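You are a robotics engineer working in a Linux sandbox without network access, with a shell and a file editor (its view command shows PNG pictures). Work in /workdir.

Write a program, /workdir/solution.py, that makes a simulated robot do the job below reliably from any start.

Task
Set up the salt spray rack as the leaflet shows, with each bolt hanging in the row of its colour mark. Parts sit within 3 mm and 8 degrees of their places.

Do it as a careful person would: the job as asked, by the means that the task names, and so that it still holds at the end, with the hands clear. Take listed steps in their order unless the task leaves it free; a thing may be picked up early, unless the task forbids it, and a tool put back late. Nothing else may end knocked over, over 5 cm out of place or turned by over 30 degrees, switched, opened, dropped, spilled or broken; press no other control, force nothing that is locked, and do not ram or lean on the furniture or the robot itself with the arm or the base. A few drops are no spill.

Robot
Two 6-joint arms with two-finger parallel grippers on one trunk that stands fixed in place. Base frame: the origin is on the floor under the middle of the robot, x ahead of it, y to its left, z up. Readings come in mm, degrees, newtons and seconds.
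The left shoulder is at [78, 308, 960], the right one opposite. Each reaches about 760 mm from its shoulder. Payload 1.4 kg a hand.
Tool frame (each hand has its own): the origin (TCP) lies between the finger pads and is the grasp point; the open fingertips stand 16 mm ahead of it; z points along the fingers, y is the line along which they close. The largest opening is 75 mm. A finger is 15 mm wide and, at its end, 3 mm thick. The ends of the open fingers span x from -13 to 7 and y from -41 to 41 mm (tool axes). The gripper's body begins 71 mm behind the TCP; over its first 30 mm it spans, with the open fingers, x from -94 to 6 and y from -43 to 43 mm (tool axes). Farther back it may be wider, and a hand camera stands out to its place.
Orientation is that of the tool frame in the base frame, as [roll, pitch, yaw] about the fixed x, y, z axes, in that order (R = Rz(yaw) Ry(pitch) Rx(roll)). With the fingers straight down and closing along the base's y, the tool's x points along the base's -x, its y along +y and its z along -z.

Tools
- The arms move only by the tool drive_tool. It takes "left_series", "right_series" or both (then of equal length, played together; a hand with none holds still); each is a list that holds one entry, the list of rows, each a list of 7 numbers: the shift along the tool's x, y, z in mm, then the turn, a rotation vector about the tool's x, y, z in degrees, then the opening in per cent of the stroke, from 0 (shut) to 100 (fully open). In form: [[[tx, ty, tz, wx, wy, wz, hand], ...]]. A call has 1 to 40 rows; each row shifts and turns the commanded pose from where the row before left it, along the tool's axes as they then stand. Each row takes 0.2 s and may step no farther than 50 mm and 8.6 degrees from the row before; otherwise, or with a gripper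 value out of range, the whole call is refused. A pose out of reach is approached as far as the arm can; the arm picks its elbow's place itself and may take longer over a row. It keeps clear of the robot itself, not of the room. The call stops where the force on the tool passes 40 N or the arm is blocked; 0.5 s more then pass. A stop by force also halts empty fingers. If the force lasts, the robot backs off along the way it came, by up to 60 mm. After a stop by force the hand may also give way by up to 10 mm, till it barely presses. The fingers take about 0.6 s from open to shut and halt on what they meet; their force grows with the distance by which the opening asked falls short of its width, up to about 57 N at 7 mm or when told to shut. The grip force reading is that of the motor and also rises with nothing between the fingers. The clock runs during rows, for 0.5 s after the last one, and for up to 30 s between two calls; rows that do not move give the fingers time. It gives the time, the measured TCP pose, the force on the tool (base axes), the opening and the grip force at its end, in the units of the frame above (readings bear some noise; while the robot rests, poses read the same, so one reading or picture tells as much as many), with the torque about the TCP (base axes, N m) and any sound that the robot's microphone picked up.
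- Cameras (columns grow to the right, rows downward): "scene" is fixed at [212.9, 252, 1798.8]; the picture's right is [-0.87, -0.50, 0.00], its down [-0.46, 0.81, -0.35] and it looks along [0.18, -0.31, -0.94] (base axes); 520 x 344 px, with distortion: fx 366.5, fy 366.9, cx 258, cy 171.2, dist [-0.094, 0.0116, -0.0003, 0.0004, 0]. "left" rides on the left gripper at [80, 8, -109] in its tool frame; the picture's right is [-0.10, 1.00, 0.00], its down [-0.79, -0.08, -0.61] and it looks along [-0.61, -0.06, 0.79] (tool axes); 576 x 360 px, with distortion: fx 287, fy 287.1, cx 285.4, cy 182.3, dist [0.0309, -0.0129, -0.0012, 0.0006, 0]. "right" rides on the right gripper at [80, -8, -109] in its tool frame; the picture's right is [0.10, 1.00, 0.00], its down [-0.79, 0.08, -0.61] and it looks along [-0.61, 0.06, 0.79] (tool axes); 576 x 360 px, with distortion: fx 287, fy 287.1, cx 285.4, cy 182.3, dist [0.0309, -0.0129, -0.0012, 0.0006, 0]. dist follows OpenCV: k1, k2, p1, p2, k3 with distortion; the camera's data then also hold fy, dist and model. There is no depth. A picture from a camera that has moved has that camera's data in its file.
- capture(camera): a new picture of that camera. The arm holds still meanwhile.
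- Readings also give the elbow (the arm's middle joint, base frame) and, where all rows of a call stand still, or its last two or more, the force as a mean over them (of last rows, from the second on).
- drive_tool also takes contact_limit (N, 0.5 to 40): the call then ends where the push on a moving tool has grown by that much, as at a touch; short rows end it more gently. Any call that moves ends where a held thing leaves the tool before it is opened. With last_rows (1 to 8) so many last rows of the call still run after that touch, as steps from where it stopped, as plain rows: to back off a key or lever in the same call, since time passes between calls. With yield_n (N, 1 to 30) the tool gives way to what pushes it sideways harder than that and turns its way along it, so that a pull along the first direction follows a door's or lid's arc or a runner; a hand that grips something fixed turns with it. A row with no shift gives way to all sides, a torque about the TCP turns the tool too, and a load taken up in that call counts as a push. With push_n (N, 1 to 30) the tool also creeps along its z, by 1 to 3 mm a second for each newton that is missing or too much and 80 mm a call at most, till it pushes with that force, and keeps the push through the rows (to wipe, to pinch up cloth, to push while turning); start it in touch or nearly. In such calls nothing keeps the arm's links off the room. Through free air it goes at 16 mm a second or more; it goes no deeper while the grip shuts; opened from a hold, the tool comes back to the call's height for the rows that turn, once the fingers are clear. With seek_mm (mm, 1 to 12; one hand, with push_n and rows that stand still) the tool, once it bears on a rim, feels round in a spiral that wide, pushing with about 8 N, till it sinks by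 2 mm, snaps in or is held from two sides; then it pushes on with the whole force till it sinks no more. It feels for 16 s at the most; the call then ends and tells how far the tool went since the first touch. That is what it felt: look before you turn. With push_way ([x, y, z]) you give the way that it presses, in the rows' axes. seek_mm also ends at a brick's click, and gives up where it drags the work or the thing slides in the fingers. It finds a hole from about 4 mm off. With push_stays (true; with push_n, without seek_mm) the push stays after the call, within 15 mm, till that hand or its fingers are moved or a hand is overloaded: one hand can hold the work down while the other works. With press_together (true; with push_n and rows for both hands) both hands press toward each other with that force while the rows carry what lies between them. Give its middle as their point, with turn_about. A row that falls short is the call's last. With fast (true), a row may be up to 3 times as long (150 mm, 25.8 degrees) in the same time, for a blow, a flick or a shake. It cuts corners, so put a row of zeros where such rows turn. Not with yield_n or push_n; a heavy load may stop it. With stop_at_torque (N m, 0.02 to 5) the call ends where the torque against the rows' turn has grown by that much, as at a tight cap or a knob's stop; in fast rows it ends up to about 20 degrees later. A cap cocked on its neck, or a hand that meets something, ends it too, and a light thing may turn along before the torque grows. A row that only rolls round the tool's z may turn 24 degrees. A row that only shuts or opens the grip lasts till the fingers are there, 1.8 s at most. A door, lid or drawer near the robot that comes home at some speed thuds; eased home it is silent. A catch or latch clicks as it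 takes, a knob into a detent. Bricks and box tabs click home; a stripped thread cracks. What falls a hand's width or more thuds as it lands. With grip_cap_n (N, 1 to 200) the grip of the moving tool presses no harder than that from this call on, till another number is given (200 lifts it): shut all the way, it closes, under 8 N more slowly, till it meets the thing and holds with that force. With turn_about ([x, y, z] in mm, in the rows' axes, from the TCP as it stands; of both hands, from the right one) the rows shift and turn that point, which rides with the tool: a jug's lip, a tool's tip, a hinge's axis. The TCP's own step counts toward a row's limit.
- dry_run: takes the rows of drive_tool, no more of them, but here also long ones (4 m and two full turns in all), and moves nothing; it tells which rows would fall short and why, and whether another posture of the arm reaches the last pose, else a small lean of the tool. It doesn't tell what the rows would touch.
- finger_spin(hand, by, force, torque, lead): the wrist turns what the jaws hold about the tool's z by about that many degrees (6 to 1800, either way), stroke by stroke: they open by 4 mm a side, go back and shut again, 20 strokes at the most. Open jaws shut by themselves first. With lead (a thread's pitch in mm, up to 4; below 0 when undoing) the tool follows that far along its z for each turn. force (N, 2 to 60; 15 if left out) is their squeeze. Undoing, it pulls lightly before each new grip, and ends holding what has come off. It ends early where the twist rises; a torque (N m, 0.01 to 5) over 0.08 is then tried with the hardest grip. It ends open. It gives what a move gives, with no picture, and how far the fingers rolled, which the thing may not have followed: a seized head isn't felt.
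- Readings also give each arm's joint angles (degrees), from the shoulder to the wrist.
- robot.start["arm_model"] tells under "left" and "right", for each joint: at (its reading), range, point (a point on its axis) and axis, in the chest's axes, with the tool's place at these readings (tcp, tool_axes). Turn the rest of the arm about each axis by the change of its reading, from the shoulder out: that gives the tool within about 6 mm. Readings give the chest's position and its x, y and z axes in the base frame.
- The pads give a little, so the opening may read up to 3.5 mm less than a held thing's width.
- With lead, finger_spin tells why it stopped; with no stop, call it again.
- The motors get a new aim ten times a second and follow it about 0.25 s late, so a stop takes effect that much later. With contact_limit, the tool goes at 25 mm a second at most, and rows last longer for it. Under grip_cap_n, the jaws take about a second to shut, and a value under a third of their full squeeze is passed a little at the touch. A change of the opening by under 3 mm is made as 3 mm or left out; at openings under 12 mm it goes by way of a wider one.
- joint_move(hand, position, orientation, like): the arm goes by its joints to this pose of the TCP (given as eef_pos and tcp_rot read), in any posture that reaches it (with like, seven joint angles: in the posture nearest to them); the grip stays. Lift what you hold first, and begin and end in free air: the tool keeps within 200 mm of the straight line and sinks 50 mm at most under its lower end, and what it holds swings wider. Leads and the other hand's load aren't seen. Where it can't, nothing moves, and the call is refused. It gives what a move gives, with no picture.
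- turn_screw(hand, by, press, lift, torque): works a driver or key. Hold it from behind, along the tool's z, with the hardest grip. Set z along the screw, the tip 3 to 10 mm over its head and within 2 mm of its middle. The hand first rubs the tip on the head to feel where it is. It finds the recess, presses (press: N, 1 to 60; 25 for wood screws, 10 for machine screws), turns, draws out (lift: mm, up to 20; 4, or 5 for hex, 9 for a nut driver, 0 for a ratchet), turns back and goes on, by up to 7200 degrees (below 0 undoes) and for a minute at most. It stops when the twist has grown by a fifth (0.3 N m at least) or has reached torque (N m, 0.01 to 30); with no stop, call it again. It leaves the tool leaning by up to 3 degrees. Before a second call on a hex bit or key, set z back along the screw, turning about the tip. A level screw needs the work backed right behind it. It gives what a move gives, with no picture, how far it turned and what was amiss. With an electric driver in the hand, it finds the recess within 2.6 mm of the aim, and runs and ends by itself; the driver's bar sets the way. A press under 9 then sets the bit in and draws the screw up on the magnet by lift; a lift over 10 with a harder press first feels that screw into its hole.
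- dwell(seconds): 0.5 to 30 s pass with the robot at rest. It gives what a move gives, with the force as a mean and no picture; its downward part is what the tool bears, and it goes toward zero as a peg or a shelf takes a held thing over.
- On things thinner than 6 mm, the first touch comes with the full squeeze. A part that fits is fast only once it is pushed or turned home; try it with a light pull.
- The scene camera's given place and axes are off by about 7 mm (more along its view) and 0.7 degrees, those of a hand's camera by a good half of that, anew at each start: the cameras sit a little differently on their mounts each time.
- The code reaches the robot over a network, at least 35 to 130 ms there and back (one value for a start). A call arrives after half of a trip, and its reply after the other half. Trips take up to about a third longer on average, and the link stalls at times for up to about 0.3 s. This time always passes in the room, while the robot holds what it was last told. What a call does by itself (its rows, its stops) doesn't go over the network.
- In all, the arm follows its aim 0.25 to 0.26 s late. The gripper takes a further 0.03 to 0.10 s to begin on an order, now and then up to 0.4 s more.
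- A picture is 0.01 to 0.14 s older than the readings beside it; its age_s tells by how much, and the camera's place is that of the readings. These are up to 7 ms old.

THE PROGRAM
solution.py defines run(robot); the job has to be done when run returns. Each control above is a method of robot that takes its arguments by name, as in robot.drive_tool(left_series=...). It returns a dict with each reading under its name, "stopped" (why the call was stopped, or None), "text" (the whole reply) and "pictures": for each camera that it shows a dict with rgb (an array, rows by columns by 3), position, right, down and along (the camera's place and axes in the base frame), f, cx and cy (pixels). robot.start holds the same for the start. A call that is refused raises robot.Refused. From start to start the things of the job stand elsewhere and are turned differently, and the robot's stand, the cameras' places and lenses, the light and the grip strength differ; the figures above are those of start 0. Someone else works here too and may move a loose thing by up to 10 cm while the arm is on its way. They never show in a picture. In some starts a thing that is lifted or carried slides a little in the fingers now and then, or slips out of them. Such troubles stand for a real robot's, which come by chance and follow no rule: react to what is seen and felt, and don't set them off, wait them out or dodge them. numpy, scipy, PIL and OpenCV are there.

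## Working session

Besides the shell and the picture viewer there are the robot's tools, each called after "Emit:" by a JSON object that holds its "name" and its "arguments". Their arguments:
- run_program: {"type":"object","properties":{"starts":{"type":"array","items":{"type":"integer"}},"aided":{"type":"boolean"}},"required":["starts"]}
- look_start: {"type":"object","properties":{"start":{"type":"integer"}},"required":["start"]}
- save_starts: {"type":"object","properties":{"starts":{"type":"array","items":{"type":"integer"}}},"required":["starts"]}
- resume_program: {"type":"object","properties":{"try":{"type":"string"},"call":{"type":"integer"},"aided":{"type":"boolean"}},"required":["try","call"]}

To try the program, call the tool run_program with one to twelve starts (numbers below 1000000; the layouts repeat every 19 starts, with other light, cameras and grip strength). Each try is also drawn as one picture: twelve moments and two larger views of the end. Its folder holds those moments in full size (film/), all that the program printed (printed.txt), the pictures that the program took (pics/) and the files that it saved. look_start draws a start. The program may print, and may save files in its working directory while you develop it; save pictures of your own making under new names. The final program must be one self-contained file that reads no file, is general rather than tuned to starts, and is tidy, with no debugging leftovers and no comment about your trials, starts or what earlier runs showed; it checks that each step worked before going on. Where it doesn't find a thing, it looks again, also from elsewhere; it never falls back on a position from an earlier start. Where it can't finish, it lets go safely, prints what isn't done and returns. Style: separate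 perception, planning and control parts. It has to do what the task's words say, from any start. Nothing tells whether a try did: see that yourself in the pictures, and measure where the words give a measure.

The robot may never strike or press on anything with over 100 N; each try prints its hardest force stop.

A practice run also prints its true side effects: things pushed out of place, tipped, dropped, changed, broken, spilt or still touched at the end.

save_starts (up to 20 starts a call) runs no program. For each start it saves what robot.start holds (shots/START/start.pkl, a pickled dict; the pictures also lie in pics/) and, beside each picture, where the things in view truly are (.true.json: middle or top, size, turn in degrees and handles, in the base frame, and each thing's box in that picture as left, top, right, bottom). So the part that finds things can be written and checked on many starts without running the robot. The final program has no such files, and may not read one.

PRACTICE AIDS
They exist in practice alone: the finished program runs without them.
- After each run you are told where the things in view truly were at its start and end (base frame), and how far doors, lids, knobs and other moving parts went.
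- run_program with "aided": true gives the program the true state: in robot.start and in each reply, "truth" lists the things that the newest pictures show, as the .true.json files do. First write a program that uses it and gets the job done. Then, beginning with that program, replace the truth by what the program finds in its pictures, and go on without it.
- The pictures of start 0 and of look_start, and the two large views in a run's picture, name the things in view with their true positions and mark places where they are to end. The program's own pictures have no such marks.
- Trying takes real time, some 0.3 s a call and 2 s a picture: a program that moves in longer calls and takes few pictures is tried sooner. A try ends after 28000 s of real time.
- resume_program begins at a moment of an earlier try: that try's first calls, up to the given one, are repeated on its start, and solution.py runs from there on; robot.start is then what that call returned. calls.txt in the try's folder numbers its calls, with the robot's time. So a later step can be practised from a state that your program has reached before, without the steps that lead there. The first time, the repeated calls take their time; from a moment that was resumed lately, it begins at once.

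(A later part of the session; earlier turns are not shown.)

```bash
cd /workdir && ls runs | tail -8 && grep -vE "^    look|refit|reach" runs/014_start98/log.txt | cut -c1-220 | head -150
```

```text
013_start3
013_start7
014_start101
014_start105
014_start107
014_start108
014_start98
014_start99
  found nut None [ 314.83 -448.38  751.78] [1.   0.06 0.  ]
  found bolt black [ 631.07 -460.5   776.  ] [-0.  0.  1.]
  found bolt zinc [ 499.88 -451.03  788.  ] [ 0. -0.  1.]
  found bolt zinc [ 366.59 -196.2   788.  ] [-0.  0.  1.]
  found bolt yellow [ 447.88 -391.44  788.  ] [ 0. -0.  1.]
  found bolt black [ 311.17 -270.32  750.89] [-0.2  -0.98  0.09]
  found tube None [ 431.29 -316.01  794.5 ] [-0. -0.  1.]
  found funnel None [ 602.63 -267.15  771.2 ] [0. 0. 1.]
STEP a nut (-35.0, -74.0, 768.0) try 1
  found nut None [ 610.93 -405.51  751.78] [0.99 0.14 0.  ]
STEP a nut (-35.0, -74.0, 768.0) try 2
STEP a nut (-35.0, -74.0, 768.0) try 3
  hop 34.0 take 18.6 direct 34.0 arm -1 width 27.7 at 7.0 tilt 65 skew 21 goal
  hop 56.2 take 22.9 direct 1000.8 arm -1 width 26.8 at 7.0 tilt 25 skew 12 (array([ 277., -610.,  745.]), array([0.42, 0.  , 0.91]))
a nut: the nut is not where it was
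STEP a nut (-35.0, -74.0, 768.0) try 4
  found nut None [ 314.59 -448.25  751.84] [ 1.    0.04 -0.02]
  found bolt yellow [ 276.65 -483.42  750.89] [-0.99  0.09  0.09]
STEP a nut (-35.0, -74.0, 768.0) try 5
  hop 57.9 take 25.7 direct 1000.9 arm -1 width 27.7 at 7.0 tilt 27 skew 9 (array([ 278., -612.,  745.]), array([0.3 , 0.3 , 0.91]))
  hop 41.8 take 8.9 direct 48.7 arm -1 width 27.7 at 7.0 tilt 6 skew 0 (array([ 277., -610.,  745.]), array([0.42, 0.  , 0.91]))
    at grip [ 0.39 -1.43 -0.01] [-0.13  0.03 -0.24]
    gripped 26.9 39.9
    inspect  0.54 0.59 63 1.3 [-0.86  0.16 -0.14 -0.05  0.39  0.01] [-0.35  0.13 -0.15  0.06  3.53  0.15]
a nut: a move was stopped: stopped in row 4 (right hand): the held thing left the tool; the commanded pose is now the measured one
STEP a nut (-35.0, -74.0, 768.0) try 6
  found nut None [ 314.66 -448.37  751.78] [-0.99 -0.1   0.  ]
STEP a nut (-35.0, -74.0, 768.0) try 7
  hop 58.9 take 29.6 direct 1002.4 arm -1 width 27.7 at 7.0 tilt 31 skew 30 (array([ 278., -612.,  745.]), array([0.3 , 0.3 , 0.91]))
  hop 42.2 take 10.3 direct 42.7 arm -1 width 27.7 at 7.0 tilt 10 skew 0 (array([ 277., -610.,  745.]), array([0.42, 0.  , 0.91]))
    at grip [ 1.58 -0.86  0.94] [-0.11  0.06 -0.4 ]
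    gripped 26.9 39.9
    inspect  0.52 0.55 63 0.6 [-0.12  0.19 -0.1  -0.1  -0.54  0.07] [ 0.45  0.06 -1.45 -0.04 -2.3   0.14]
a nut: a move was stopped: stopped in row 4 (right hand): the held thing left the tool; the commanded pose is now the measured one
STEP a nut (-35.0, -74.0, 768.0) try 8
  found nut None [ 316.34 -449.34  751.78] [-1.   -0.04  0.  ]
STEP a nut (-35.0, -74.0, 768.0) try 9
  hop 57.7 take 28.4 direct 1003.2 arm -1 width 27.7 at 7.0 tilt 31 skew 30 (array([ 278., -612.,  745.]), array([0.3 , 0.3 , 0.91]))
  hop 41.9 take 10.0 direct 50.1 arm -1 width 27.7 at 7.0 tilt 10 skew 0 (array([ 277., -610.,  745.]), array([0.42, 0.  , 0.91]))
    at grip [ 0.45 -1.06  0.58] [-0.04  0.18 -0.15]
    gripped 26.9 40.6
    inspect  0.54 0.57 61 0.5 [-0.39  0.26 -0.18  0.   -0.69 -0.19] [ 0.14  0.08 -1.38 -0.04 -2.18  0.18]
    inspect  0.52 0.54 62 0.5 [ 0.15  0.18  0.08 -0.13 -0.19  0.14] [-0.28  0.1   0.61  0.01 -1.51  0.07]
    inspect  0.47 0.59 62 1.2 [ 0.08 -0.04  0.05 -0.    0.02  0.01] [-0.67 -0.31  1.26  0.06  3.54 -0.11]
    hover 0.0 [ 1.68 -1.21 10.93 -0.26  0.11  0.02]
    lower -1.0 [ 0.48  0.86  0.84  0.01 -0.36  0.31] [-0.6, -0.2, 3.1]
    placed [ 4.56 24.29]
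STEP a nut (-35.0, -74.0, 768.0) try 10
  hop 60.1 take 26.1 direct 1001.9 arm -1 width 26.8 at 7.0 tilt 25 skew 12 (array([258.,  24., 748.]), array([-0.  , -0.71,  0.71]))
  hop 3.5 take 2.7 direct 3.5 arm -1 width 24.0 at 7.0 tilt 6 skew 0 goal
    at grip [-1.05 -0.44  0.05] [ 0.31  0.07 -0.02]
    gripped 23.2 39.3
    inspect  0.52 0.55 43 0.3 [-0.35  0.44 -0.04  0.18  0.22 -0.02] [-0.12  0.42 -0.07  0.32  1.63  0.17]
    inspect  0.57 0.57 43 0.2 [-0.02 -0.09  0.01  0.04  0.13  0.03] [-0.07 -0.11  0.31  0.09  0.81  0.31]
    inspect  0.55 0.57 43 0.7 [-0.02  0.01 -0.01  0.    0.01  0.01] [ 0.13 -0.14  0.16 -0.18  2.38  0.66]
    hover 0.0 [ 0.39 -2.55 28.69 -0.41  0.07  0.02]
    lower 12 [-0.32 -0.16 15.25 -0.37 -0.14  0.07] [-0.7, -0.2, 1.7]
    lower 2.3 [-0.12  0.47  1.45 -0.15  0.08  0.02] [-0.3, 0.1, 2.0]
    placed [0.34 0.4 ]
STEP a nut (-35.0, -119.0, 768.0) try 1
  hop 54.8 take 24.1 direct 1001.2 arm -1 width 27.7 at 7.0 tilt 27 skew 9 (array([ 278., -612.,  745.]), array([0.3 , 0.3 , 0.91]))
    at grip [-2.16  0.31  0.85] [-0.2   0.45  0.22]
    gripped 26.3 39.8
    inspect SLID 0.25 0.52 60 14.5 [-0.09 -1.27  0.21  0.14  0.15  1.08] [ -1.3    0.34   6.83  -4.2  -59.94   6.89]
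    inspect  0.51 0.55 57 0.8 [-0.02  0.13 -0.02  0.08 -0.07 -0.02] [ 0.31 -0.3  -0.4  -0.12 -0.22 -0.2 ]
    inspect  0.52 0.55 57 0.6 [ 0.02  0.01  0.01 -0.01 -0.01  0.02] [ 0.72  0.29 -1.08  0.    0.02  0.7 ]
    hover 0.7 [ 3.37 -0.98  8.91  0.06 -0.35  0.18]
    lower -0.3 [ 0.5  -1.05  2.09  0.16 -0.23 -0.12] [0.0, 2.0, 3.6]
    placed [ 4.66 24.71]
STEP a nut (-35.0, -119.0, 768.0) try 2
  hop 1.4 take 0.2 direct 1.4 arm -1 width 24.0 at 7.0 tilt 0 skew 0 goal
a nut: the nut is not where it was
STEP a nut (-35.0, -119.0, 768.0) try 3
  found nut None [ 281.36 -609.74  751.78] [-0.72 -0.69 -0.  ]
STEP a nut (-35.0, -119.0, 768.0) try 4
  hop 27.5 take 18.7 direct 27.5 arm -1 width 27.7 at 7.0 tilt 55 skew 12 goal
    at grip [1.04 1.63 0.01] [-0.1   0.02 -0.43]
    gripped 28.6 40.5
    inspect  0.61 0.68 53 0.7 [ 0.24 -0.19  0.02 -1.51 -0.44 -1.17] [ 0.2  -0.21  0.19 -0.23 -2.36 -0.14]
    inspect  0.68 0.71 53 0.5 [ 0.23  0.03  0.2  -0.01 -0.12  0.09] [-0.27  0.09  0.33 -0.1  -1.95  0.84]
    inspect  0.75 0.79 53 0.9 [-0.11  0.05 -0.06  0.02  0.04 -0.  ] [-1.5  -0.06  0.86  0.51 -2.36  0.8 ]
    hover 7.9 [-1.2  -1.15 27.64 -0.05  0.32 -0.3 ]
    lower 12 [-0.37 -0.83 11.31 -0.55  0.41  0.07] [-0.1, 0.7, 1.9]
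    lower 6.9 [ 0.25 -1.67  8.13 -0.56  0.1  -0.05] [-0.1, 1.5, 3.9]
    placed [1.35 7.25]
STEP a nut (-35.0, -119.0, 768.0) try 5
  hop 3.7 take 2.4 direct 3.7 arm -1 width 24.0 at 7.0 tilt 4 skew 0 goal
    at grip [-0.63 -0.4  -0.4 ] [ 0.08  0.19 -0.05]
    gripped 23.5 40.3
    inspect  0.61 0.63 44 0.3 [ 0.12  0.28  0.02 -0.06  0.46  0.86] [ 0.77  0.26 -0.57 -0.09  1.63  0.79]
    inspect  0.7 0.76 44 0.6 [ 0.11 -0.06  0.11  0.08 -0.25  0.2 ] [-0.59 -0.13  0.73 -0.08 -2.37  1.02]
    inspect  0.68 0.71 44 0.5 [ 0.    0.    0.    0.   -0.01  0.02] [-0.44 -0.05  0.29 -0.02 -2.23  0.6 ]
    hover 0.0 [-1.81  0.47 30.51  0.05  0.48  0.58]
    lower 12 [ 0.44 -1.59 18.69  0.13 -0.18 -0.33] [-0.3, -0.2, 4.4]
    lower 5.7 [-1.53 -0.61  5.07  0.42  0.33 -0.37] [-1.6, -0.1, 1.5]
    lower -1.0 [-0.46 -0.27  0.24  0.22  0.01 -0.11] [-1.3, -0.8, 3.2]
    placed [0.98 1.69]
STEP a post (44.0, -28.0, 758.0) try 1
  hop 1.6 take 0.8 direct 1.6 arm -1 width 16 at 54.0 tilt 30 skew 0 goal
  hop 2.3 take 1.3 direct 2.3 arm -1 width 16 at 54.0 tilt 35 skew 0 goal
  hop 4.8 take 3.5 direct 4.8 arm -1 width 16 at 54.0 tilt 40 skew 0 goal
  hop 4.4 take 3.1 direct 4.4 arm 1 width 16 at 54.0 tilt 45 skew 0 goal
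    at grip [-1.01  1.32 -0.5 ] [ 0.16  0.29 -0.06]
    gripped 15.1 58.4
    inspect  0.55 0.58 66 0.5 [-1.59  0.66  0.81 -0.61 -0.5   0.35] [-1.31  0.65 -0.27 -0.39 -0.58  0.82]
    inspect  0.68 0.68 66 0.1 [-0.07 -0.06 -0.03  0.06 -0.03 -0.03] [ 0.06 -0.09 -0.48  0.04 -0.28 -0.09]
    inspect  0.55 0.66 66 0.8 [-0.05 -0.22  0.    0.15 -0.03 -0.09] [-0.35 -0.7  -0.42  0.43 -1.06 -0.9 ]
    hover 0.0 [ 0.87 -1.06 17.98 -0.24 -0.14  0.15]
    lower 2 [ 1.52  0.55  3.99  0.34 -0.43  0.23] [-0.2, 0.0, 2.4]
    lower -2 [ 1.51  1.78 -0.09  0.34 -0.22  0.18] [-2.5, -1.9, 1.7]
    placed [0.63 0.23]
STEP a post (44.0, 122.0, 758.0) try 1
  hop 1.0 take 0.5 direct 1.0 arm 1 width 16 at 53.0 tilt 25 skew 0 goal
  hop 1.0 take 0.5 direct 1.0 arm 1 width 16 at 53.0 tilt 25 skew 0 goal
  hop 1.1 take 0.6 direct 1.1 arm 1 width 16 at 53.0 tilt 25 skew 0 goal
    at grip [-1.41 -0.98 -1.24] [ 0.14  0.34 -0.14]
    gripped 14.8 57.8
    inspect  0.58 0.59 59 0.4 [-0.5   0.04  0.21 -0.22 -0.22  0.08] [ 0.01  0.05 -0.35 -0.14  0.32  0.23]
    inspect  0.67 0.67 58 0.2 [-0.15 -0.18  0.03  0.07 -0.12 -0.04] [-0.37 -0.19  0.16  0.04 -0.42 -0.09]
    inspect  0.65 0.66 58 0.1 [-0.   -0.    0.    0.01 -0.   -0.01] [-0.02 -0.04  0.22  0.06  0.16 -0.11]
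    hover 0.0 [ 1.91  3.4  21.65  0.38  0.02 -0.11]
    lower 2 [ 0.08 -1.36  4.4  -0.47  0.    0.04] [1.2, -0.3, 1.8]
    lower -2 [ 0.46 -0.11  0.01 -0.28 -0.08 -0.16] [-4.2, 3.0, 1.1]
    placed [0.34 0.41]
STEP a post (-44.0, -28.0, 758.0) try 1
  hop 1.6 take 0.7 direct 1.6 arm 1 width 16 at 54.0 tilt 30 skew 0 goal
  hop 1.7 take 0.8 direct 1.7 arm 1 width 16 at 54.0 tilt 30 skew 0 goal
    at grip [-1.09  0.11 -0.46] [ 0.16  0.37 -0.04]
    gripped 14.8 58.1
    inspect  0.58 0.59 61 1.7 [ 0.28 -0.35 -0.13  0.08  0.02 -0.06] [ 1.83 -0.29 -1.62  0.03  3.62 -0.1 ]
    inspect  0.68 0.71 61 0.6 [-0.72  0.1   0.02 -0.06 -0.44  0.03] [-1.33  0.1   0.29 -0.03 -1.76  0.08]
    inspect  0.55 0.57 61 2.5 [ 0.   -0.02 -0.    0.01  0.   -0.01] [-0.91 -0.05  2.52  0.03 -2.64 -0.07]
    hover 0.0 [ 0.39  2.51 18.73  0.46  0.11  0.15]
    lower 2 [-1.15 -1.27  4.91 -0.25  0.04 -0.01] [0.2, 0.4, 1.4]
    lower -2 [ 0.42 -0.28  0.32 -0.07 -0.1  -0.29] [-2.8, 2.2, 3.4]
    placed [0.46 0.2 ]
STEP a post (-44.0, 122.0, 758.0) try 1
  hop 0.4 take 0.2 direct 0.4 arm 1 width 16 at 53.0 tilt 10 skew 0 goal
    at grip [-0.48 -0.19 -0.28] [ 0.27  0.14 -0.12]
    gripped 14.8 58.0
    inspect  0.41 0.45 54 0.6 [-0.83 -0.33  0.11  0.07 -0.08 -0.  ] [-0.81 -0.29  0.38  0.15  0.79 -0.09]
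    inspect  0.55 0.57 54 0.6 [-0.22  0.33 -0.11 -0.24  0.02  0.03] [-0.29  0.21  1.02  0.01  1.23 -0.07]
    inspect  0.57 0.63 54 0.6 [ 0.02 -0.07 -0.01  0.04  0.02 -0.  ] [ 0.04 -0.22  1.04  0.11  1.32 -0.05]
    hover 0.0 [ 0.77  0.45 19.73  0.09  0.03 -0.4 ]
    lower 2 [-0.36 -0.92  2.79 -0.13 -0.05  0.41] [0.1, -0.1, 2.4]
    lower -2 [ 0.05 -0.61 -0.4   0.02 -0.04  0.08] [0.4, 0.7, 3.3]
    placed [0.58 0.1 ]
STEP the deck (0, 47.0, 824.0) try 1
  hop 3.7 take 1.4 direct 3.7 arm 1 width 50 at 18.0 tilt 35 skew 0 goal
    at grip [-0.74  0.78  0.47] [0.1  0.05 0.32]
```

View /workdir/runs/014_start98/film.png

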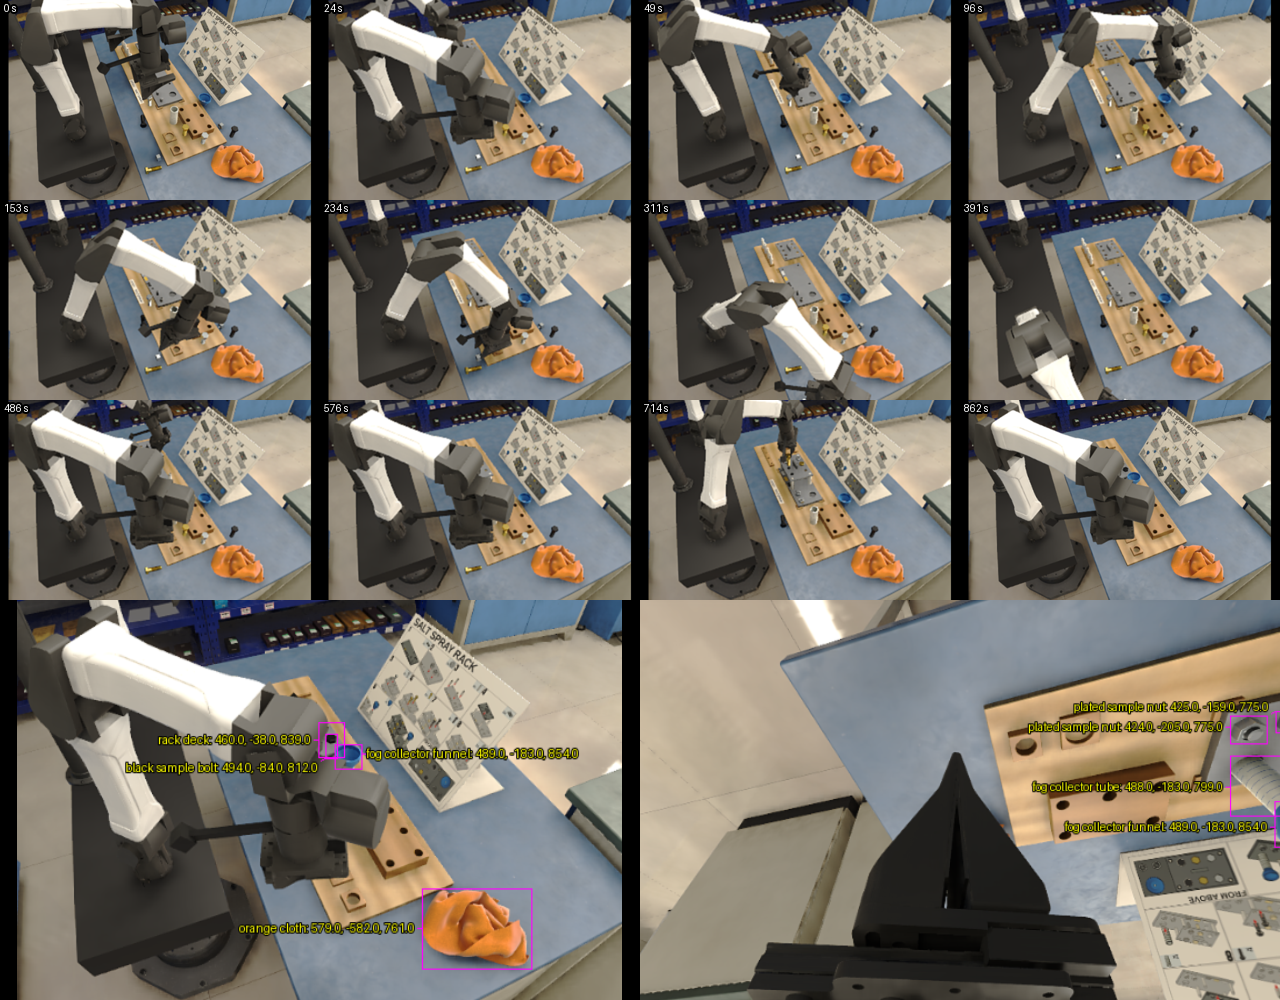

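```bash
cd /workdir && f(){ grep -vE "^    look|refit|reach" runs/$1/log.txt | cut -c1-200; }; f 014_start98 | grep -B12 -A32 "does not fit"; echo ======; f 014_start99 | grep -A95 "STEP the deck.*try 1" | head -120
```

```text
  hop 29.3 take 12.9 direct 29.3 arm -1 width 27.7 at 55.0 tilt 30 skew 9 goal
    at grip [1.81 0.77 0.02] [ 0.02 -0.4  -0.05]
    gripped 26.6 58.1
    inspect  0.5 0.49 51 0.3 [-0.41 -2.65 -0.36  1.79 -0.52  2.12] [-0.66 -2.56 -0.11  0.8  -0.61  2.61]
    inspect  0.55 0.57 51 0.3 [ 0.12  0.14  0.11  0.16  0.06 -0.28] [ 0.    0.24  0.41  0.6   0.11 -0.81]
    inspect  0.56 0.58 51 0.2 [ 0.02  0.1   0.03  0.19  0.01 -0.26] [-0.11  0.19  0.27  0.64  0.04 -0.75]
    inspect  0.48 0.56 51 0.7 [ 0.01 -0.02  0.01  0.01  0.01  0.01] [-0.16 -0.26  0.24  0.53  0.19  0.62]
    hover 0.0 [ 0.15 -1.05 38.09 -1.14  0.37  0.2 ]
    lower 22.0 [-1.37  0.52 20.05  0.07  0.42  0.12] [-1.0, 1.7, 1.2]
    lower 7.0 [-0.56  2.05  5.28  0.28  0.29  0.07] [-2.8, 3.4, 2.0]
    lower -1.0 [ 0.61  0.03 -0.12  0.23  0.03  0.04] [-1.4, 0.9, 0.8]
    placed [1.15 7.17]
a yellow bolt: the hand does not fit where the bolt is to go
STEP a yellow bolt (-34, 47.0, 781.7) try 2
  hop 3.5 take 2.3 direct 3.5 arm -1 width 24.0 at 55.0 tilt 24 skew 0 goal
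    at grip [0.48 0.66 0.61] [-0.04  0.07 -0.16]
    gripped 23.2 58.4
    inspect  0.45 0.49 61 1.0 [ 0.23  0.48 -0.15 -0.02  0.66  0.45] [ 1.95  0.75 -1.62 -0.29  1.91  0.82]
    inspect  0.72 0.72 61 0.1 [-0.01  0.09 -0.04 -0.1   0.07  0.08] [-0.16  0.14  0.3  -0.05  0.18  0.39]
    inspect SLID 0.6 0.67 61 2.1 [-0.03 -0.08 -0.    0.05 -0.01 -0.02] [ 3.04 -0.24 -1.84  0.31  2.61  0.39]
    inspect  0.73 0.74 61 0.2 [ 0.    0.04 -0.   -0.01 -0.    0.02] [ 0.32  0.03 -0.71  0.26 -0.1   0.6 ]
    hover 2.8 [-0.47 -0.26 60.02 -0.18  0.35  0.19]
    lower 42 [ 0.84  1.13 50.    0.31 -0.38  0.16] [2.4, 1.7, 7.1]
    lower 37.0 [ 2.95  2.56 50.51  0.8  -0.93 -0.06] [-0.8, 0.8, 6.3]
    inspect  0.68 0.69 61 0.2 [-0.01 -0.08  0.    0.06 -0.01 -0.02] [ 0.18 -0.16 -0.57  0.4  -0.18  0.39]
      seen 0 [ 3.24  2.26 49.08  0.88 -0.82 -0.26]
    lower 42 [-0.72 -3.2  43.26 -0.28  0.12 -0.19] [0.9, 0.0, -0.3]
    lower 30.3 [-1.83 -2.51 31.48 -0.48  0.13 -0.03] [1.1, -0.3, 0.8]
    lower 18.5 [-0.66 -2.55 19.2  -0.14  0.14 -0.12] [0.5, 0.0, 0.5]
    lower 6.2 [-1.07 -0.55  6.92 -0.11  0.01  0.14] [-0.3, -0.6, 0.1]
    lower 1.8 [ 0.71 -2.01  2.96 -0.15 -0.07 -0.11] [1.1, 1.7, 0.1]
    placed [0.62 1.29]
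STEP a black bolt (34, 2.0, 781.7) try 1
  hop 5.6 take 2.5 direct 5.6 arm -1 width 24.0 at 55.0 tilt 48 skew 0 goal
  hop 20.5 take 14.6 direct 20.5 arm -1 width 26.8 at 55.0 tilt 33 skew 0 goal
    at grip [-0.54 -1.45 -0.08] [-0.36 -0.02 -0.17]
    gripped 23.5 58.5
    inspect  0.71 0.71 65 0.3 [-0.71 -1.22  0.68  0.74 -0.56 -0.98] [-1.09 -1.23  1.31  0.32 -0.76 -1.47]
    inspect  0.69 0.71 65 0.3 [-0.21 -0.06  0.17  0.08 -0.24 -0.11] [-0.67 -0.03  0.88  0.02 -0.53 -0.2 ]
    inspect  0.7 0.71 65 0.1 [ 0.01 -0.05  0.    0.04  0.   -0.04] [-0.04 -0.13  0.16  0.12  0.13 -0.2 ]
    hover 5.6 [-2.31 -1.74 54.98 -0.67  0.71 -0.  ]
    lower 42 [-0.4   1.31 41.35 -0.02 -0.08  0.06] [1.0, 0.2, 1.3]
    lower 28.4 [ 0.26  0.57 27.94  0.04 -0.31  0.1 ] [-0.7, 1.7, 1.1]
    lower 14.9 [-1.27  2.55 13.46 -0.02 -0.01  0.31] [0.0, 0.0, 3.5]
    lower 4.6 [ 0.99  0.84  5.63  0.12 -0.33  0.1 ] [-3.4, 0.4, 1.0]
======
STEP the deck (0, 47.0, 824.0) try 1
  hop 3.1 take 0.9 direct 3.1 arm 1 width 50 at 17.0 tilt 30 skew 0 goal
    at grip [ 0.82 -0.01  0.24] [-0.01  0.15  0.1 ]
    gripped 49.6 56.0
    inspect  0.63 0.63 297 0.0 [-0.01  0.17 -0.   -0.01 -0.3  -0.12] [-0.    0.17 -0.02 -0.02 -0.3  -0.12]
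    inspect  0.63 0.63 298 0.0 [-0.01 -0.01 -0.06  0.02 -0.01  0.01] [ 0.   -0.01 -0.09  0.02 -0.01  0.01]
    inspect  0.61 0.61 298 0.1 [-0.06  0.02 -0.02  0.04 -0.07 -0.  ] [-0.06  0.07 -0.05  0.1  -0.08  0.01]
    hover 0.0 [-1.29  3.21 18.38  0.62  1.33 -0.3 ]
    lower 2 [ 2.22 -0.06 11.12  0.36 -0.62  0.1 ] [2.2, -2.7, 5.2]
    lower -2 [ 2.69  1.33 10.61  0.61 -0.69 -0.16] [3.0, -4.9, 6.3]
    inspect  0.57 0.55 298 1.3 [ 0.01  0.03 -0.01 -0.01  0.03  0.01] [-0.41  0.23  0.21 -0.01  0.32 -0.3 ]
      seen 0 [ 3.45  1.8  11.64  0.6  -0.68 -0.38]
    lower 2 [ 1.56 -1.1  12.42 -0.17 -0.22  0.41] [4.3, -3.8, 4.6]
    lower -2 [ 1.75 -2.21 12.67 -0.16 -0.69 -0.21] [1.3, -1.9, 5.5]
    inspect  0.52 0.63 302 2.5 [-2.43 -0.7   0.47  0.2  -0.    0.08] [-1.67  0.27 -1.25  0.26  0.45  0.07]
      seen 1 [ 4.84 -2.11 11.67 -0.31 -0.66 -0.3 ]
    lower 2 [-3.54 -1.61 10.85 -0.31 -0.04  0.41] [-0.9, 2.3, 4.3]
    lower -2 [-1.41 -0.93 11.17 -0.28 -0.41  0.25] [1.7, -1.8, 5.3]
    inspect  0.52 0.62 301 2.1 [ 0.01 -0.   -0.12 -0.02  0.11  0.01] [ 0.86  0.23 -1.93 -0.5   0.63 -0.1 ]
      seen 2 [-1.28 -0.72 11.28 -0.22 -0.29  0.32]
    lower 2 [-2.34 -1.76 11.31 -0.22 -0.16 -0.35] [2.2, -4.0, 5.1]
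    lower -2 [-0.77 -1.69 11.33 -0.24 -0.56 -0.32] [0.5, -2.6, 5.9]
    inspect  0.53 0.63 301 2.0 [ 0.04 -0.   -0.1  -0.04  0.08 -0.01] [ 0.88  0.34 -1.83 -0.4   0.61 -0.1 ]
      seen 3 [-0.97 -2.45 11.34 -0.26 -0.53 -0.4 ]
    lower 2 [-1.42  2.09 11.06 -0.28  0.24  0.52] [-0.5, 0.0, 3.9]
    lower -2 [ 2.35  2.91 11.28  0.08 -0.87  0.79] [3.2, -3.1, 4.8]
    inspect  0.51 0.62 285 2.2 [ 0.09  0.01 -0.06 -0.03  0.1   0.  ] [ 1.    0.06 -1.94 -0.5   0.73 -0.13]
      seen 4 [ 2.01  2.83 11.49  0.08 -0.76  0.83]
    lower 2 [-1.98 -1.2  11.46 -0.23  0.28 -0.18] [0.6, -1.8, 3.3]
    lower -2 [-0.75 -0.43 11.07 -0.27  0.17 -0.03] [0.2, -0.8, 5.0]
    inspect  0.54 0.63 285 1.9 [ 0.06 -0.   -0.07 -0.    0.04 -0.01] [ 0.77  0.18 -1.72 -0.45  0.43 -0.11]
      seen 5 [-1.25 -0.29 11.18 -0.23  0.26 -0.04]
    lower 2 [-1.35  0.72 11.39 -0.24  0.26  0.06] [2.5, -3.0, 5.7]
    lower -2 [-1.22 -1.08 11.68 -0.23 -0.24 -0.26] [2.2, -2.3, 6.1]
    inspect  0.5 0.63 301 2.3 [-0.73 -0.04 -0.46  0.09 -0.07  0.05] [ 0.18  0.33 -2.48 -0.34  0.45 -0.06]
      seen 6 [-0.69 -1.29 11.21 -0.28 -0.36 -0.38]
    lower 2 [-0.91 -1.64 10.77 -0.29  0.2   0.33] [0.1, 0.5, 4.3]
    lower -2 [-0.35 -0.63 10.69 -0.29 -0.19  0.22] [0.1, -0.3, 4.7]
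    inspect  0.51 0.63 285 2.2 [ 0.06 -0.   -0.1  -0.    0.07 -0.01] [ 0.92  0.27 -2.05 -0.5   0.53 -0.13]
      seen 7 [-0.45 -0.76 10.64 -0.29 -0.14  0.2 ]
    lower 2 [-0.36 -1.68 10.48 -0.27  0.19 -0.24] [-7.7, 7.0, 1.2]
    lower -2 [ 3.09 -0.12 10.92 -0.21 -0.2  -0.15] [3.4, -4.8, 5.6]
    inspect  0.52 0.63 285 2.2 [ 0.05 -0.   -0.07  0.02 -0.    0.  ] [ 0.92  0.22 -2.05 -0.47  0.49 -0.13]
      seen 8 [ 3.18  0.52 11.14 -0.2  -0.2  -0.1 ]
    lower 2 [-1.28  1.11 11.03 -0.38  0.05  0.49] [1.7, -1.0, 4.3]
    lower -2 [-0.21 -0.86 11.54 -0.28 -0.53  0.12] [3.4, -3.3, 5.9]
    inspect  0.51 0.63 300 2.4 [-0.59 -0.01 -0.51  0.07 -0.15  0.03] [ 0.37  0.36 -2.62 -0.4   0.43 -0.11]
      seen 9 [ 0.26 -0.65 11.11 -0.33 -0.69  0.12]
    lower 2 [ 1.59 -2.93 10.51 -0.34  0.11  0.34] [0.2, -1.0, 3.6]
    lower -2 [ 0.73 -3.69 10.32 -0.24 -0.18 -0.02] [0.0, 0.5, 4.7]
    inspect  0.52 0.63 301 2.4 [ 0.02 -0.   -0.09 -0.02  0.01 -0.01] [ 0.97  0.28 -2.14 -0.55  0.57 -0.15]
      seen 10 [ 0.68 -3.93 10.97 -0.32 -0.22  0.06]
    lower 2 [-0.34  1.1  11.05 -0.39  0.12 -0.12] [3.9, -4.2, 4.9]
    lower -2 [ 1.34  1.59 10.8  -0.15 -0.28 -0.14] [-1.3, 1.2, 4.5]
    inspect  0.51 0.65 301 2.8 [ 0.    0.02 -0.08 -0.06 -0.04 -0.01] [ 1.17 -0.15 -2.46 -0.73  0.77 -0.22]
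      seen 11 [ 1.24  1.75 11.13 -0.09 -0.33 -0.11]
    lower 2 [-1.69  1.01 11.46 -0.35  0.14  0.25] [1.6, -0.4, 3.6]
    lower -2 [-1.92  0.18 10.97 -0.26  0.03  0.29] [-2.2, 3.8, 3.6]
    inspect  0.51 0.63 301 2.3 [ 0.02  0.   -0.07 -0.03 -0.02 -0.01] [ 0.98  0.19 -2.06 -0.51  0.61 -0.14]
      seen 12 [-1.86  0.22 11.17 -0.25 -0.01  0.29]
    lower 2 [ 2.26 -3.03 11.36 -0.3   0.03 -0.01] [1.5, -2.7, 3.6]
    lower -2 [ 2.   -3.23 11.35 -0.3  -0.06 -0.11] [3.1, -3.9, 4.9]
    inspect  0.53 0.63 301 2.1 [ 0.03 -0.01 -0.08  0.01  0.01 -0.02] [ 0.9   0.3  -1.88 -0.4   0.54 -0.11]
      seen 13 [ 1.48 -3.16 11.27 -0.29  0.01 -0.13]
    lower 2 [-0.24  4.39 10.72 -0.3   0.21  0.28] [-1.8, 0.1, 6.0]
    lower -2 [ 1.63  5.56 11.12  0.13 -0.39  0.31] [0.1, -0.5, 4.7]
    inspect  0.51 0.62 301 2.1 [ 0.02  0.03 -0.08 -0.05  0.01  0.  ] [ 0.95  0.2  -1.92 -0.47  0.62 -0.11]
      seen 14 [ 1.33  5.3  11.37  0.19 -0.39  0.23]
    lower 2 [-1.06 -3.86 11.91 -0.35  0.19  0.03] [2.5, -3.3, 3.1]
    lower -2 [-0.81 -3.82 11.52 -0.26  0.09 -0.03] [0.3, -0.3, 5.2]
    inspect  0.5 0.63 300 2.4 [-0.63 -0.07 -0.49  0.15 -0.05  0.04] [ 0.32  0.32 -2.59 -0.32  0.51 -0.09]
      seen 15 [-0.41 -3.66 11.17 -0.38  0.04 -0.06]
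    inspect  0.58 0.63 283 1.2 [ 0.46  0.4  -1.02 -0.18  0.33 -0.06] [ 0.92  0.41 -2.1  -0.48  0.53 -0.13]
    inspect  0.56 0.61 285 1.2 [ 0.03  0.09 -0.08 -0.14  0.01 -0.01] [ 0.5  -0.   -1.09 -0.37  0.22 -0.07]
    hover 0.0 [ 1.29 -0.77  8.49  0.1  -0.    0.42]
    lower -1.0 [ 0.25 -1.56  0.43 -0.38  0.11 -0.04] [1.5, -1.0, 0.5]
    placed [1.78 0.17]
the deck: the deck does not go into its place
STEP the deck (0, 47.0, 824.0) try 2
STEP the deck (0, 47.0, 824.0) try 3
  hop 4.7 take 2.7 direct 4.7 arm 1 width 50 at 17.0 tilt 30 skew 0 goal
    at grip [-1.98 -0.84  1.36] [-0.05  0.2  -0.  ]
    gripped 49.6 55.8
    inspect  0.59 0.59 284 0.4 [ 0.12 -0.57 -0.01 -0.48  0.14 -0.2 ] [ 0.05 -0.37  0.13 -0.35  0.08 -0.16]
    inspect  0.62 0.62 284 0.0 [ 0.   -0.09 -0.02 -0.04  0.04 -0.01] [-0.   -0.08 -0.02 -0.04  0.03 -0.01]
    inspect  0.63 0.63 283 0.3 [-0.   -0.07 -0.03  0.08  0.03 -0.  ] [ 0.12 -0.16 -0.27  0.06  0.1  -0.01]
    hover 0.0 [-0.64  1.95 18.61  0.31  0.36  0.05]
    lower 2 [ 3.99  0.08 11.81  0.23 -1.11 -0.43] [5.0, -4.8, 1.2]
    lower -2 [ 2.69  1.01  2.77  0.28 -0.68 -0.19] [-2.8, 3.5, 1.9]
    lower -6 [ 2.78  1.17  2.47  0.19 -0.67 -0.24] [-1.8, 1.4, 3.9]
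    placed [0.53 0.68]
STEP a zinc bolt (34, 92.0, 781.7) try 1
  hop 2.7 take 0.9 direct 2.7 arm -1 width 24.0 at 55.0 tilt 35 skew 0 goal
  hop 2.6 take 0.8 direct 2.6 arm -1 width 24.0 at 55.0 tilt 35 skew 0 goal
    at grip [-0.79  0.12  0.85] [-0.11  0.19  0.27]
    gripped 23.5 55.5
```

```bash
cd /workdir && f(){ grep -vE "^    look|reach" runs/$1/log.txt | cut -c1-200; }; f 014_start101 | grep -B14 -A14 "not where"; echo ======; f 014_start105 | grep -B12 -A25 "missed"; echo =====;  f 014_start107 | grep -B12 -A28 "left the tool"
```

```text
    at grip [ 0.94 -0.32  1.28] [0.1  0.16 0.14]
    gripped 23.1 50.0
    inspect  0.4 0.41 45 0.3 [-0.57  0.24 -0.07  0.1   0.11 -0.19] [-0.25  0.18 -0.19  0.06  1.13 -0.06]
    inspect  0.42 0.47 45 0.7 [ 0.13 -0.04  0.09  0.05  0.18 -0.05] [ 0.83  0.01 -0.03  0.1   2.68 -0.43]
    inspect  0.42 0.51 45 0.9 [0.08 0.01 0.05 0.01 0.01 0.  ] [ 0.16  0.11  0.82  0.05  0.63 -0.41]
    refit base 0.71 333 [-0.18  0.15 -0.04 -0.    0.02  0.01]
    hover 0.0 [ 1.56 -1.68 29.82 -0.38 -0.08  0.  ]
    lower 12 [-0.01  0.37 13.34 -0.06  0.11  0.08] [-1.7, -1.8, 2.0]
    lower 0.3 [-0.02 -0.46  0.95 -0.14  0.32 -0.01] [-0.2, -0.4, 1.3]
    refit nut 0.67 68 [-0.58  0.63 -0.1  -0.08  0.18  0.17]
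    placed [0.86 0.26]
STEP a nut (-35.0, -119.0, 768.0) try 1
  hop 4.7 take 3.6 direct 4.7 arm -1 width 24.0 at 7.0 tilt 37 skew 0 goal
    refit nut 0.14 70 [ 0.39  0.49  0.06 -0.03  0.03 -0.34]
a nut: the nut is not where it was
STEP a nut (-35.0, -119.0, 768.0) try 2
    refit tube 0.65 223 [ 0.54  0.08 -0.21  0.    0.02 -0.05]
    refit funnel 0.57 447 [ 0.01 -0.23  0.41 -0.   -0.34 -1.  ]
    refit bolt 0.55 191 [-0.02 -0.1  -0.36  0.17  0.12 -1.12]
    refit bolt 0.57 209 [-0.37  0.82  0.19 -0.04  0.95 -0.57]
    refit nut 0.11 278 [ 3.13 -0.46 -0.49  0.11  0.63 26.02]
    refit nut 0.22 133 [ 4.32  0.44  0.49  0.01  0.66 -7.9 ]
    refit bolt 0.02 99 [ 0.01 -0.43 -0.61  0.81 -0.31 -0.77]
    refit bolt 0.13 61 [ 0.28 -0.01  0.12 -0.33 -0.17 -4.56]
    refit bolt 0.14 98 [ 1.12 -0.53  0.23  0.52  1.38 -4.91]
    refit bolt 0.11 104 [ 0.39  0.54  0.91 -0.61  0.43  3.05]
    refit bolt 0.16 99 [ 1.03 -0.63  0.12  0.81  0.87 -3.47]
    refit bolt 0.07 112 [ 0.02 -0.43 -0.27  0.64  0.01 -4.13]
    refit bolt 0.14 74 [-0.44 -0.21 -0.11 -0.26 -0.69 15.27]
======
    refit nut 0.24 36 [  0.42  -0.38  -0.3    0.3    0.15 -14.37]
    refit nut 0.22 42 [ -0.04   0.51   0.39  -0.32  -0.34 -12.43]
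STEP a nut (-35.0, -74.0, 768.0) try 2
    refit funnel 0.65 344 [ 0.58  0.03 -0.14  0.07 -0.01  0.01]
    refit bolt 0.63 305 [-0.02  0.43 -0.33 -0.16 -0.    0.15]
    refit nut 0.28 30 [-0.31  0.04  0.04  0.18  0.17 -5.55]
    refit nut 0.26 22 [ 3.27  0.73  0.53 -0.43  0.67 18.97]
STEP a nut (-35.0, -74.0, 768.0) try 3
  hop 30.9 take 21.1 direct 30.9 arm -1 width 27.7 at 7.0 tilt 30 skew 0 goal
    refit nut 0.58 62 [ 0.3   0.61  0.05  0.04 -0.01  1.23]
    at grip [ 1.   -0.29  0.73] [0.16 0.13 0.05]
    gripped 33.5 41.9
a nut: the fingers missed the nut
STEP a nut (-35.0, -74.0, 768.0) try 4
    refit tube 0.77 96 [ 0.04 -0.05  0.24 -0.17  0.21  0.  ]
    refit bolt 0.69 245 [-0.49  0.06  0.34 -0.32  0.94 -0.22]
    refit bolt 0.65 276 [-0.96  0.55  0.64 -0.05  1.04  0.09]
    refit bolt 0.59 333 [0.25 0.36 0.3  0.11 0.41 0.02]
    refit bolt 0.65 168 [-0.1   0.08 -0.03 -0.25  0.68 -0.25]
    refit bolt 0.56 355 [-0.46  0.47  0.16  0.08  0.16 -2.04]
    refit nut 0.6 335 [-0.77  0.99  0.4   0.01  1.55 -0.86]
  found nut None [ 334.1  -401.73  752.41] [-1.   -0.05  0.03]
    refit nut 0.28 71 [-2.68  1.19 -0.13 -0.17 -0.5  -0.7 ]
STEP a nut (-35.0, -74.0, 768.0) try 5
  hop 42.3 take 8.3 direct 42.9 arm -1 width 27.7 at 7.0 tilt 13 skew 0 (array([ 318., -580.,  748.]), array([0.5 , 0.5 , 0.71]))
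    refit nut 0.58 83 [-0.03 -0.12  0.04 -0.05  0.1  -1.77]
    at grip [-1.13 -0.45  0.03] [-0.26  0.3   0.04]
    gripped 26.8 41.6
    inspect  0.52 0.54 62 0.3 [-1.73 -0.03  0.26 -0.22  0.13 -0.64] [-0.75 -0.02 -1.18 -0.15  0.   -0.6 ]
    inspect  0.6 0.61 62 0.2 [-0.16  0.09 -0.16  0.03 -0.13 -0.03] [-0.2   0.12 -0.33  0.03 -0.75 -0.25]
    inspect  0.62 0.62 62 0.2 [ 0.02 -0.04  0.01 -0.    0.    0.01] [ 0.44 -0.17 -0.39 -0.01  0.29  0.26]
    hover 0.0 [-0.01 -0.69 10.18  0.01  0.13  0.03]
    lower -1.0 [-0.02  1.94  0.3   0.18 -0.03 -0.1 ] [-0.1, -0.5, 3.6]
    refit nut 0.39 49 [-4.14 -5.54 -0.12  0.22 -0.15  0.17]
    placed [ 9.44 45.26]
STEP a nut (-35.0, -74.0, 768.0) try 6
  hop 3.7 take 1.3 direct 3.7 arm -1 width 24.0 at 7.0 tilt 5 skew 0 goal
    refit nut 0.7 64 [-2.54 -0.36 -0.1   0.08 -0.48  0.69]
=====
    hover 0.0 [-0.25  1.61 16.6   0.29  0.07  0.13]
    lower 2 [-0.07  0.19  1.73 -0.13 -0.02  0.08] [-0.5, -1.2, 2.2]
    lower -2 [ 0.26  0.02 -0.89 -0.31 -0.04  0.16] [-4.9, 3.3, 2.5]
    refit post 0.51 74 [ 0.57 -0.33  0.24 -0.24 -0.45  0.  ]
    placed [0.4  0.51]
STEP the deck (0, 47.0, 824.0) try 1
  hop 2.5 take 0.8 direct 2.5 arm 1 width 50 at 17.0 tilt 30 skew 0 goal
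    refit deck 0.65 345 [ 0.06  0.12 -0.08 -0.15 -0.   -0.15]
    at grip [ 0.05 -0.65 -0.08] [ 0.16 -0.07 -0.18]
    gripped 49.6 58.7
    inspect  0.63 0.63 299 0.0 [ 0.06  0.09 -0.03 -0.2   0.03  0.07] [ 0.06  0.09 -0.02 -0.2   0.03  0.07]
    inspect  0.62 0.62 299 0.0 [ 0.03  0.   -0.01 -0.    0.05 -0.  ] [ 0.03  0.   -0.02 -0.    0.05 -0.  ]
the deck: a move was stopped: stopped in row 6 (left hand): the held thing left the tool; the commanded pose is now the measured one
STEP the deck (0, 47.0, 824.0) try 2
    refit post 0.71 118 [-0.15  0.05 -0.17 -0.25  0.17 -0.01]
    refit post 0.71 265 [ 0.08 -0.13  0.11 -0.11 -0.26  0.03]
    refit post 0.67 231 [-0.15 -0.24 -0.16 -0.37  0.4  -0.05]
    refit deck 0.15 1180 [ 2.17 -1.29 -0.19  0.02 -1.22 -0.56]
    refit deck 0.43 1624 [-0.89 -5.   -0.53 -1.6  -0.24 -0.77]
  found deck None [579.09 240.11 763.47] [-0.    0.03  1.  ]
STEP the deck (0, 47.0, 824.0) try 3
  hop 4.1 take 2.4 direct 4.1 arm 1 width 50 at 17.0 tilt 30 skew 0 goal
    refit deck 0.65 346 [-0.73 -1.76  0.14  1.36  0.35  0.97]
    at grip [ 0.24  0.42 -0.15] [-0.21  0.14  0.07]
    gripped 49.6 58.6
    inspect  0.62 0.62 300 0.0 [ 0.19 -0.04 -0.1   0.14  0.04 -0.01] [ 0.2  -0.03 -0.12  0.14  0.04 -0.01]
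    inspect  0.61 0.61 300 0.0 [ 0.    0.01 -0.02 -0.01 -0.    0.  ] [ 0.01  0.   -0.04 -0.01 -0.    0.  ]
    inspect  0.57 0.57 300 0.1 [-0.02  0.01  0.01  0.05 -0.03  0.02] [-0.04  0.07  0.03  0.14 -0.04  0.04]
    refit base 0.6 28 [-0.05  0.39  0.04 -0.01  0.    0.11]
    hover 0.0 [ 0.53  2.36 17.3   0.79  0.09 -0.2 ]
    lower 2 [0.59 1.25 0.87 0.08 0.14 0.25] [-0.1, -0.2, 1.6]
    refit deck 0.61 261 [ 0.04 -0.03  0.07  0.05  0.11  0.54]
    placed [0.09 0.56]
STEP a zinc bolt (34, 92.0, 781.7) try 1
  hop 9.4 take 4.8 direct 9.4 arm -1 width 27.7 at 55.0 tilt 45 skew 0 goal
  hop 7.8 take 2.0 direct 7.8 arm -1 width 24.0 at 55.0 tilt 45 skew 0 goal
    refit bolt 0.66 86 [ 0.6   0.16  0.26  0.08  0.33 -0.57]
    at grip [-0.75  0.81 -1.34] [-0.03  0.23 -0.  ]
    gripped 23.3 59.0
    inspect  0.77 0.78 62 0.3 [-0.71  0.58  0.34 -0.67  0.16  0.17] [-0.23  0.55 -0.63 -0.4   0.36  0.57]
    inspect  0.8 0.79 62 0.2 [ 0.08  0.01 -0.23 -0.07  0.23  0.  ] [ 0.4   0.02 -0.74 -0.13  0.38  0.06]
```

```bash
cd /workdir && f(){ grep -vE "reach|refit" runs/$1/log.txt | cut -c1-200; }; f 014_start101 | grep -E "found nut|not where|STEP a nut" ; f 014_start101 | grep -B4 -A12 "not where"; echo; f 014_start105 | head -60
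```

```text
  found nut None [ 313.23 -508.54  754.58] [-0.66  0.01  0.75]
STEP a nut (-35.0, -74.0, 768.0) try 1
  found nut None [ 498.77 -518.5   759.  ] [-0.  0.  1.]
STEP a nut (-35.0, -74.0, 768.0) try 2
STEP a nut (-35.0, -74.0, 768.0) try 3
STEP a nut (-35.0, -119.0, 768.0) try 1
a nut: the nut is not where it was
STEP a nut (-35.0, -119.0, 768.0) try 2
  found nut None [ 251.98 -517.86  747.  ] [ 0. -0.  1.]
STEP a nut (-35.0, -119.0, 768.0) try 3
    placed [0.86 0.26]
STEP a nut (-35.0, -119.0, 768.0) try 1
  hop 4.7 take 3.6 direct 4.7 arm -1 width 24.0 at 7.0 tilt 37 skew 0 goal
    look 28 r t 179.6 0.47 478 [-0.83  0.05 -0.13 -0.11  0.07 -0.03]
a nut: the nut is not where it was
STEP a nut (-35.0, -119.0, 768.0) try 2
    look 29 r t 183.2 0.52 989 [-0.22  1.46 -1.16  0.3   0.2  -0.04]
    look 30 r t 185.6 0.52 802 [-0.19  0.75 -0.96  0.11  0.12  0.1 ]
    look 31 r t 189.0 0.52 451 [-0.15  0.32  0.76  0.02 -0.11 -0.18]
    look 32 r t 194.2 0.55 353 [ 0.44 -0.24 -0.13 -0.11 -0.08  0.03]
    look 33 r t 197.8 0.55 391 [ 0.52 -0.13  0.74  0.05 -0.07 -0.08]
  found nut None [ 251.98 -517.86  747.  ] [ 0. -0.  1.]
  found bolt yellow [ 447.64 -453.2   788.  ] [ 0. -0.  1.]
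STEP a nut (-35.0, -119.0, 768.0) try 3
  hop 2.6 take 1.4 direct 2.6 arm -1 width 24.0 at 7.0 tilt 10 skew 0 goal
    look 34 r t 220.1 0.54 210 [ 0.06  0.26  0.47  0.02 -0.04 -0.04]
    at grip [0.29 0.51 1.76] [0.15 0.01 0.05]

    look 1 l t 17.5 0.57 975 [18.4   1.16  3.76 -2.28 -0.56  0.54]
    look 2 l t 21.4 0.58 1071 [ 3.12 -0.06  0.52 -0.04  0.25 -0.2 ]
    look 3 l t 23.7 0.6 994 [-0.02  0.55 -1.75  0.4  -0.03 -0.14]
    look 4 l t 27.5 0.59 993 [ 2.99 -2.49  5.22 -0.1  -0.6  -0.  ]
    look 5 r t 33.9 0.32 830 [0. 0. 0. 0. 0. 0.]
    look 6 r t 37.5 0.64 310 [22.91 -1.69 -0.5  -2.35 -0.69 -1.56]
    look 7 r t 40.5 0.61 516 [-2.22 -1.17  1.35 -0.37 -0.37 -0.31]
    look 8 r t 43.3 0.51 693 [ 0.13 -2.23 -0.04 -0.21 -0.37 -0.1 ]
    look 9 r t 47.3 0.52 773 [-2.25 -1.38 -0.4  -0.01  0.63 -0.1 ]
    look 10 r t 51.6 0.52 1062 [-1.43  1.46  0.88 -0.19  0.27 -0.11]
    look 11 r t 55.0 0.58 505 [ 0.8  -0.63  0.3  -0.46 -0.34 -0.05]
    look 12 r t 58.1 0.54 770 [-0.63  0.17 -0.41  0.09 -0.02  0.04]
  found nut None [ 334.57 -403.28  751.78] [-1.   -0.04  0.  ]
  found bolt black [ 631.68 -189.98  776.  ] [ 0. -0.  1.]
  found bolt black [ 434.91 -473.48  776.  ] [ 0. -0.  1.]
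  found bolt yellow [ 359.87 -458.58  776.  ] [ 0. -0.  1.]
  found bolt zinc [ 343.39 -328.23  776.  ] [0. 0. 1.]
  found bolt yellow [ 458.87 -214.11  788.  ] [ 0. -0.  1.]
  found bolt zinc [ 329.   -283.39  776.  ] [-0. -0.  1.]
  found tube None [ 389.89 -189.09  794.5 ] [-0. -0.  1.]
  found funnel None [ 625.56 -297.38  768.  ] [ 0. -0.  1.]
STEP a nut (-35.0, -74.0, 768.0) try 1
    look 13 r t 89.7 0.61 570 [ 0.12 -0.49  0.74  0.13 -0.06 -0.03]
    look 14 r t 91.9 0.62 215 [ 1.98  0.59 -2.98  0.15 -0.09  0.15]
    look 15 r t 93.8 0.54 795 [-0.82  0.18 -0.55  0.11  0.17 -0.08]
    look 16 r t 96.5 0.67 241 [-0.39  0.19  0.39  0.16  0.17  0.04]
    look 17 r t 100.4 0.62 275 [-0.68  0.67  0.1   0.29  0.24  0.01]
STEP a nut (-35.0, -74.0, 768.0) try 2
    look 18 r t 106.5 0.6 217 [ 0.13 -0.47  0.04 -0.05  0.03 -0.01]
    look 19 r t 109.4 0.65 195 [-0.32 -0.02  0.11  0.02  0.1   0.02]
    look 20 r t 111.9 0.68 221 [ 0.37  0.01 -0.4   0.02  0.05  0.05]
    look 21 r t 113.7 0.61 207 [ 0.33  0.21  0.73  0.1  -0.15  0.03]
    look 22 r t 116.9 0.54 974 [-0.6   0.59  0.34  0.07  0.11  0.05]
STEP a nut (-35.0, -74.0, 768.0) try 3
  hop 30.9 take 21.1 direct 30.9 arm -1 width 27.7 at 7.0 tilt 30 skew 0 goal
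    look 23 r t 129.6 0.48 125 [ 0.6   0.53 -0.55  0.03 -0.12  0.01]
    at grip [ 1.   -0.29  0.73] [0.16 0.13 0.05]
    gripped 33.5 41.9
a nut: the fingers missed the nut
STEP a nut (-35.0, -74.0, 768.0) try 4
    look 24 r t 140.1 0.61 450 [ 0.32 -0.1  -0.79  0.13 -0.28  0.04]
    look 25 r t 142.1 0.66 458 [-0.69  1.19  0.51  0.27  0.03 -0.01]
    look 26 r t 144.6 0.61 455 [ 1.33 -0.19  1.3  -0.04 -0.38  0.01]
    look 27 r t 147.9 0.63 812 [-1.32  0.97 -0.19  0.18  0.25 -0.05]
    look 28 r t 150.4 0.56 232 [ 0.83  0.4   0.2  -0.02 -0.29 -0.1 ]
  found nut None [ 334.1  -401.73  752.41] [-1.   -0.05  0.03]
STEP a nut (-35.0, -74.0, 768.0) try 5
  hop 42.3 take 8.3 direct 42.9 arm -1 width 27.7 at 7.0 tilt 13 skew 0 (array([ 318., -580.,  748.]), array([0.5 , 0.5 , 0.71]))
    look 29 r t 164.4 0.59 350 [-0.76  0.56 -0.62  0.11  0.14  0.02]
    at grip [-1.13 -0.45  0.03] [-0.26  0.3   0.04]
    gripped 26.8 41.6
    look 30 r t 169.9 0.53 261 [-0.58 -0.1   0.06 -0.08  0.09 -0.02]
    inspect  0.52 0.54 62 0.3 [-1.73 -0.03  0.26 -0.22  0.13 -0.64] [-0.75 -0.02 -1.18 -0.15  0.   -0.6 ]
    look 31 r t 171.7 0.57 340 [ 0.5   0.33  0.27  0.04 -0.17  0.05]
    inspect  0.6 0.61 62 0.2 [-0.16  0.09 -0.16  0.03 -0.13 -0.03] [-0.2   0.12 -0.33  0.03 -0.75 -0.25]
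    look 32 r t 180.0 0.49 17 [0. 0. 0. 0. 0. 0.]
    inspect  0.62 0.62 62 0.2 [ 0.02 -0.04  0.01 -0.    0.    0.01] [ 0.44 -0.17 -0.39 -0.01  0.29  0.26]
    hover 0.0 [-0.01 -0.69 10.18  0.01  0.13  0.03]
    lower -1.0 [-0.02  1.94  0.3   0.18 -0.03 -0.1 ] [-0.1, -0.5, 3.6]
    look 33 r t 184.9 0.47 25 [0. 0. 0. 0. 0. 0.]
```

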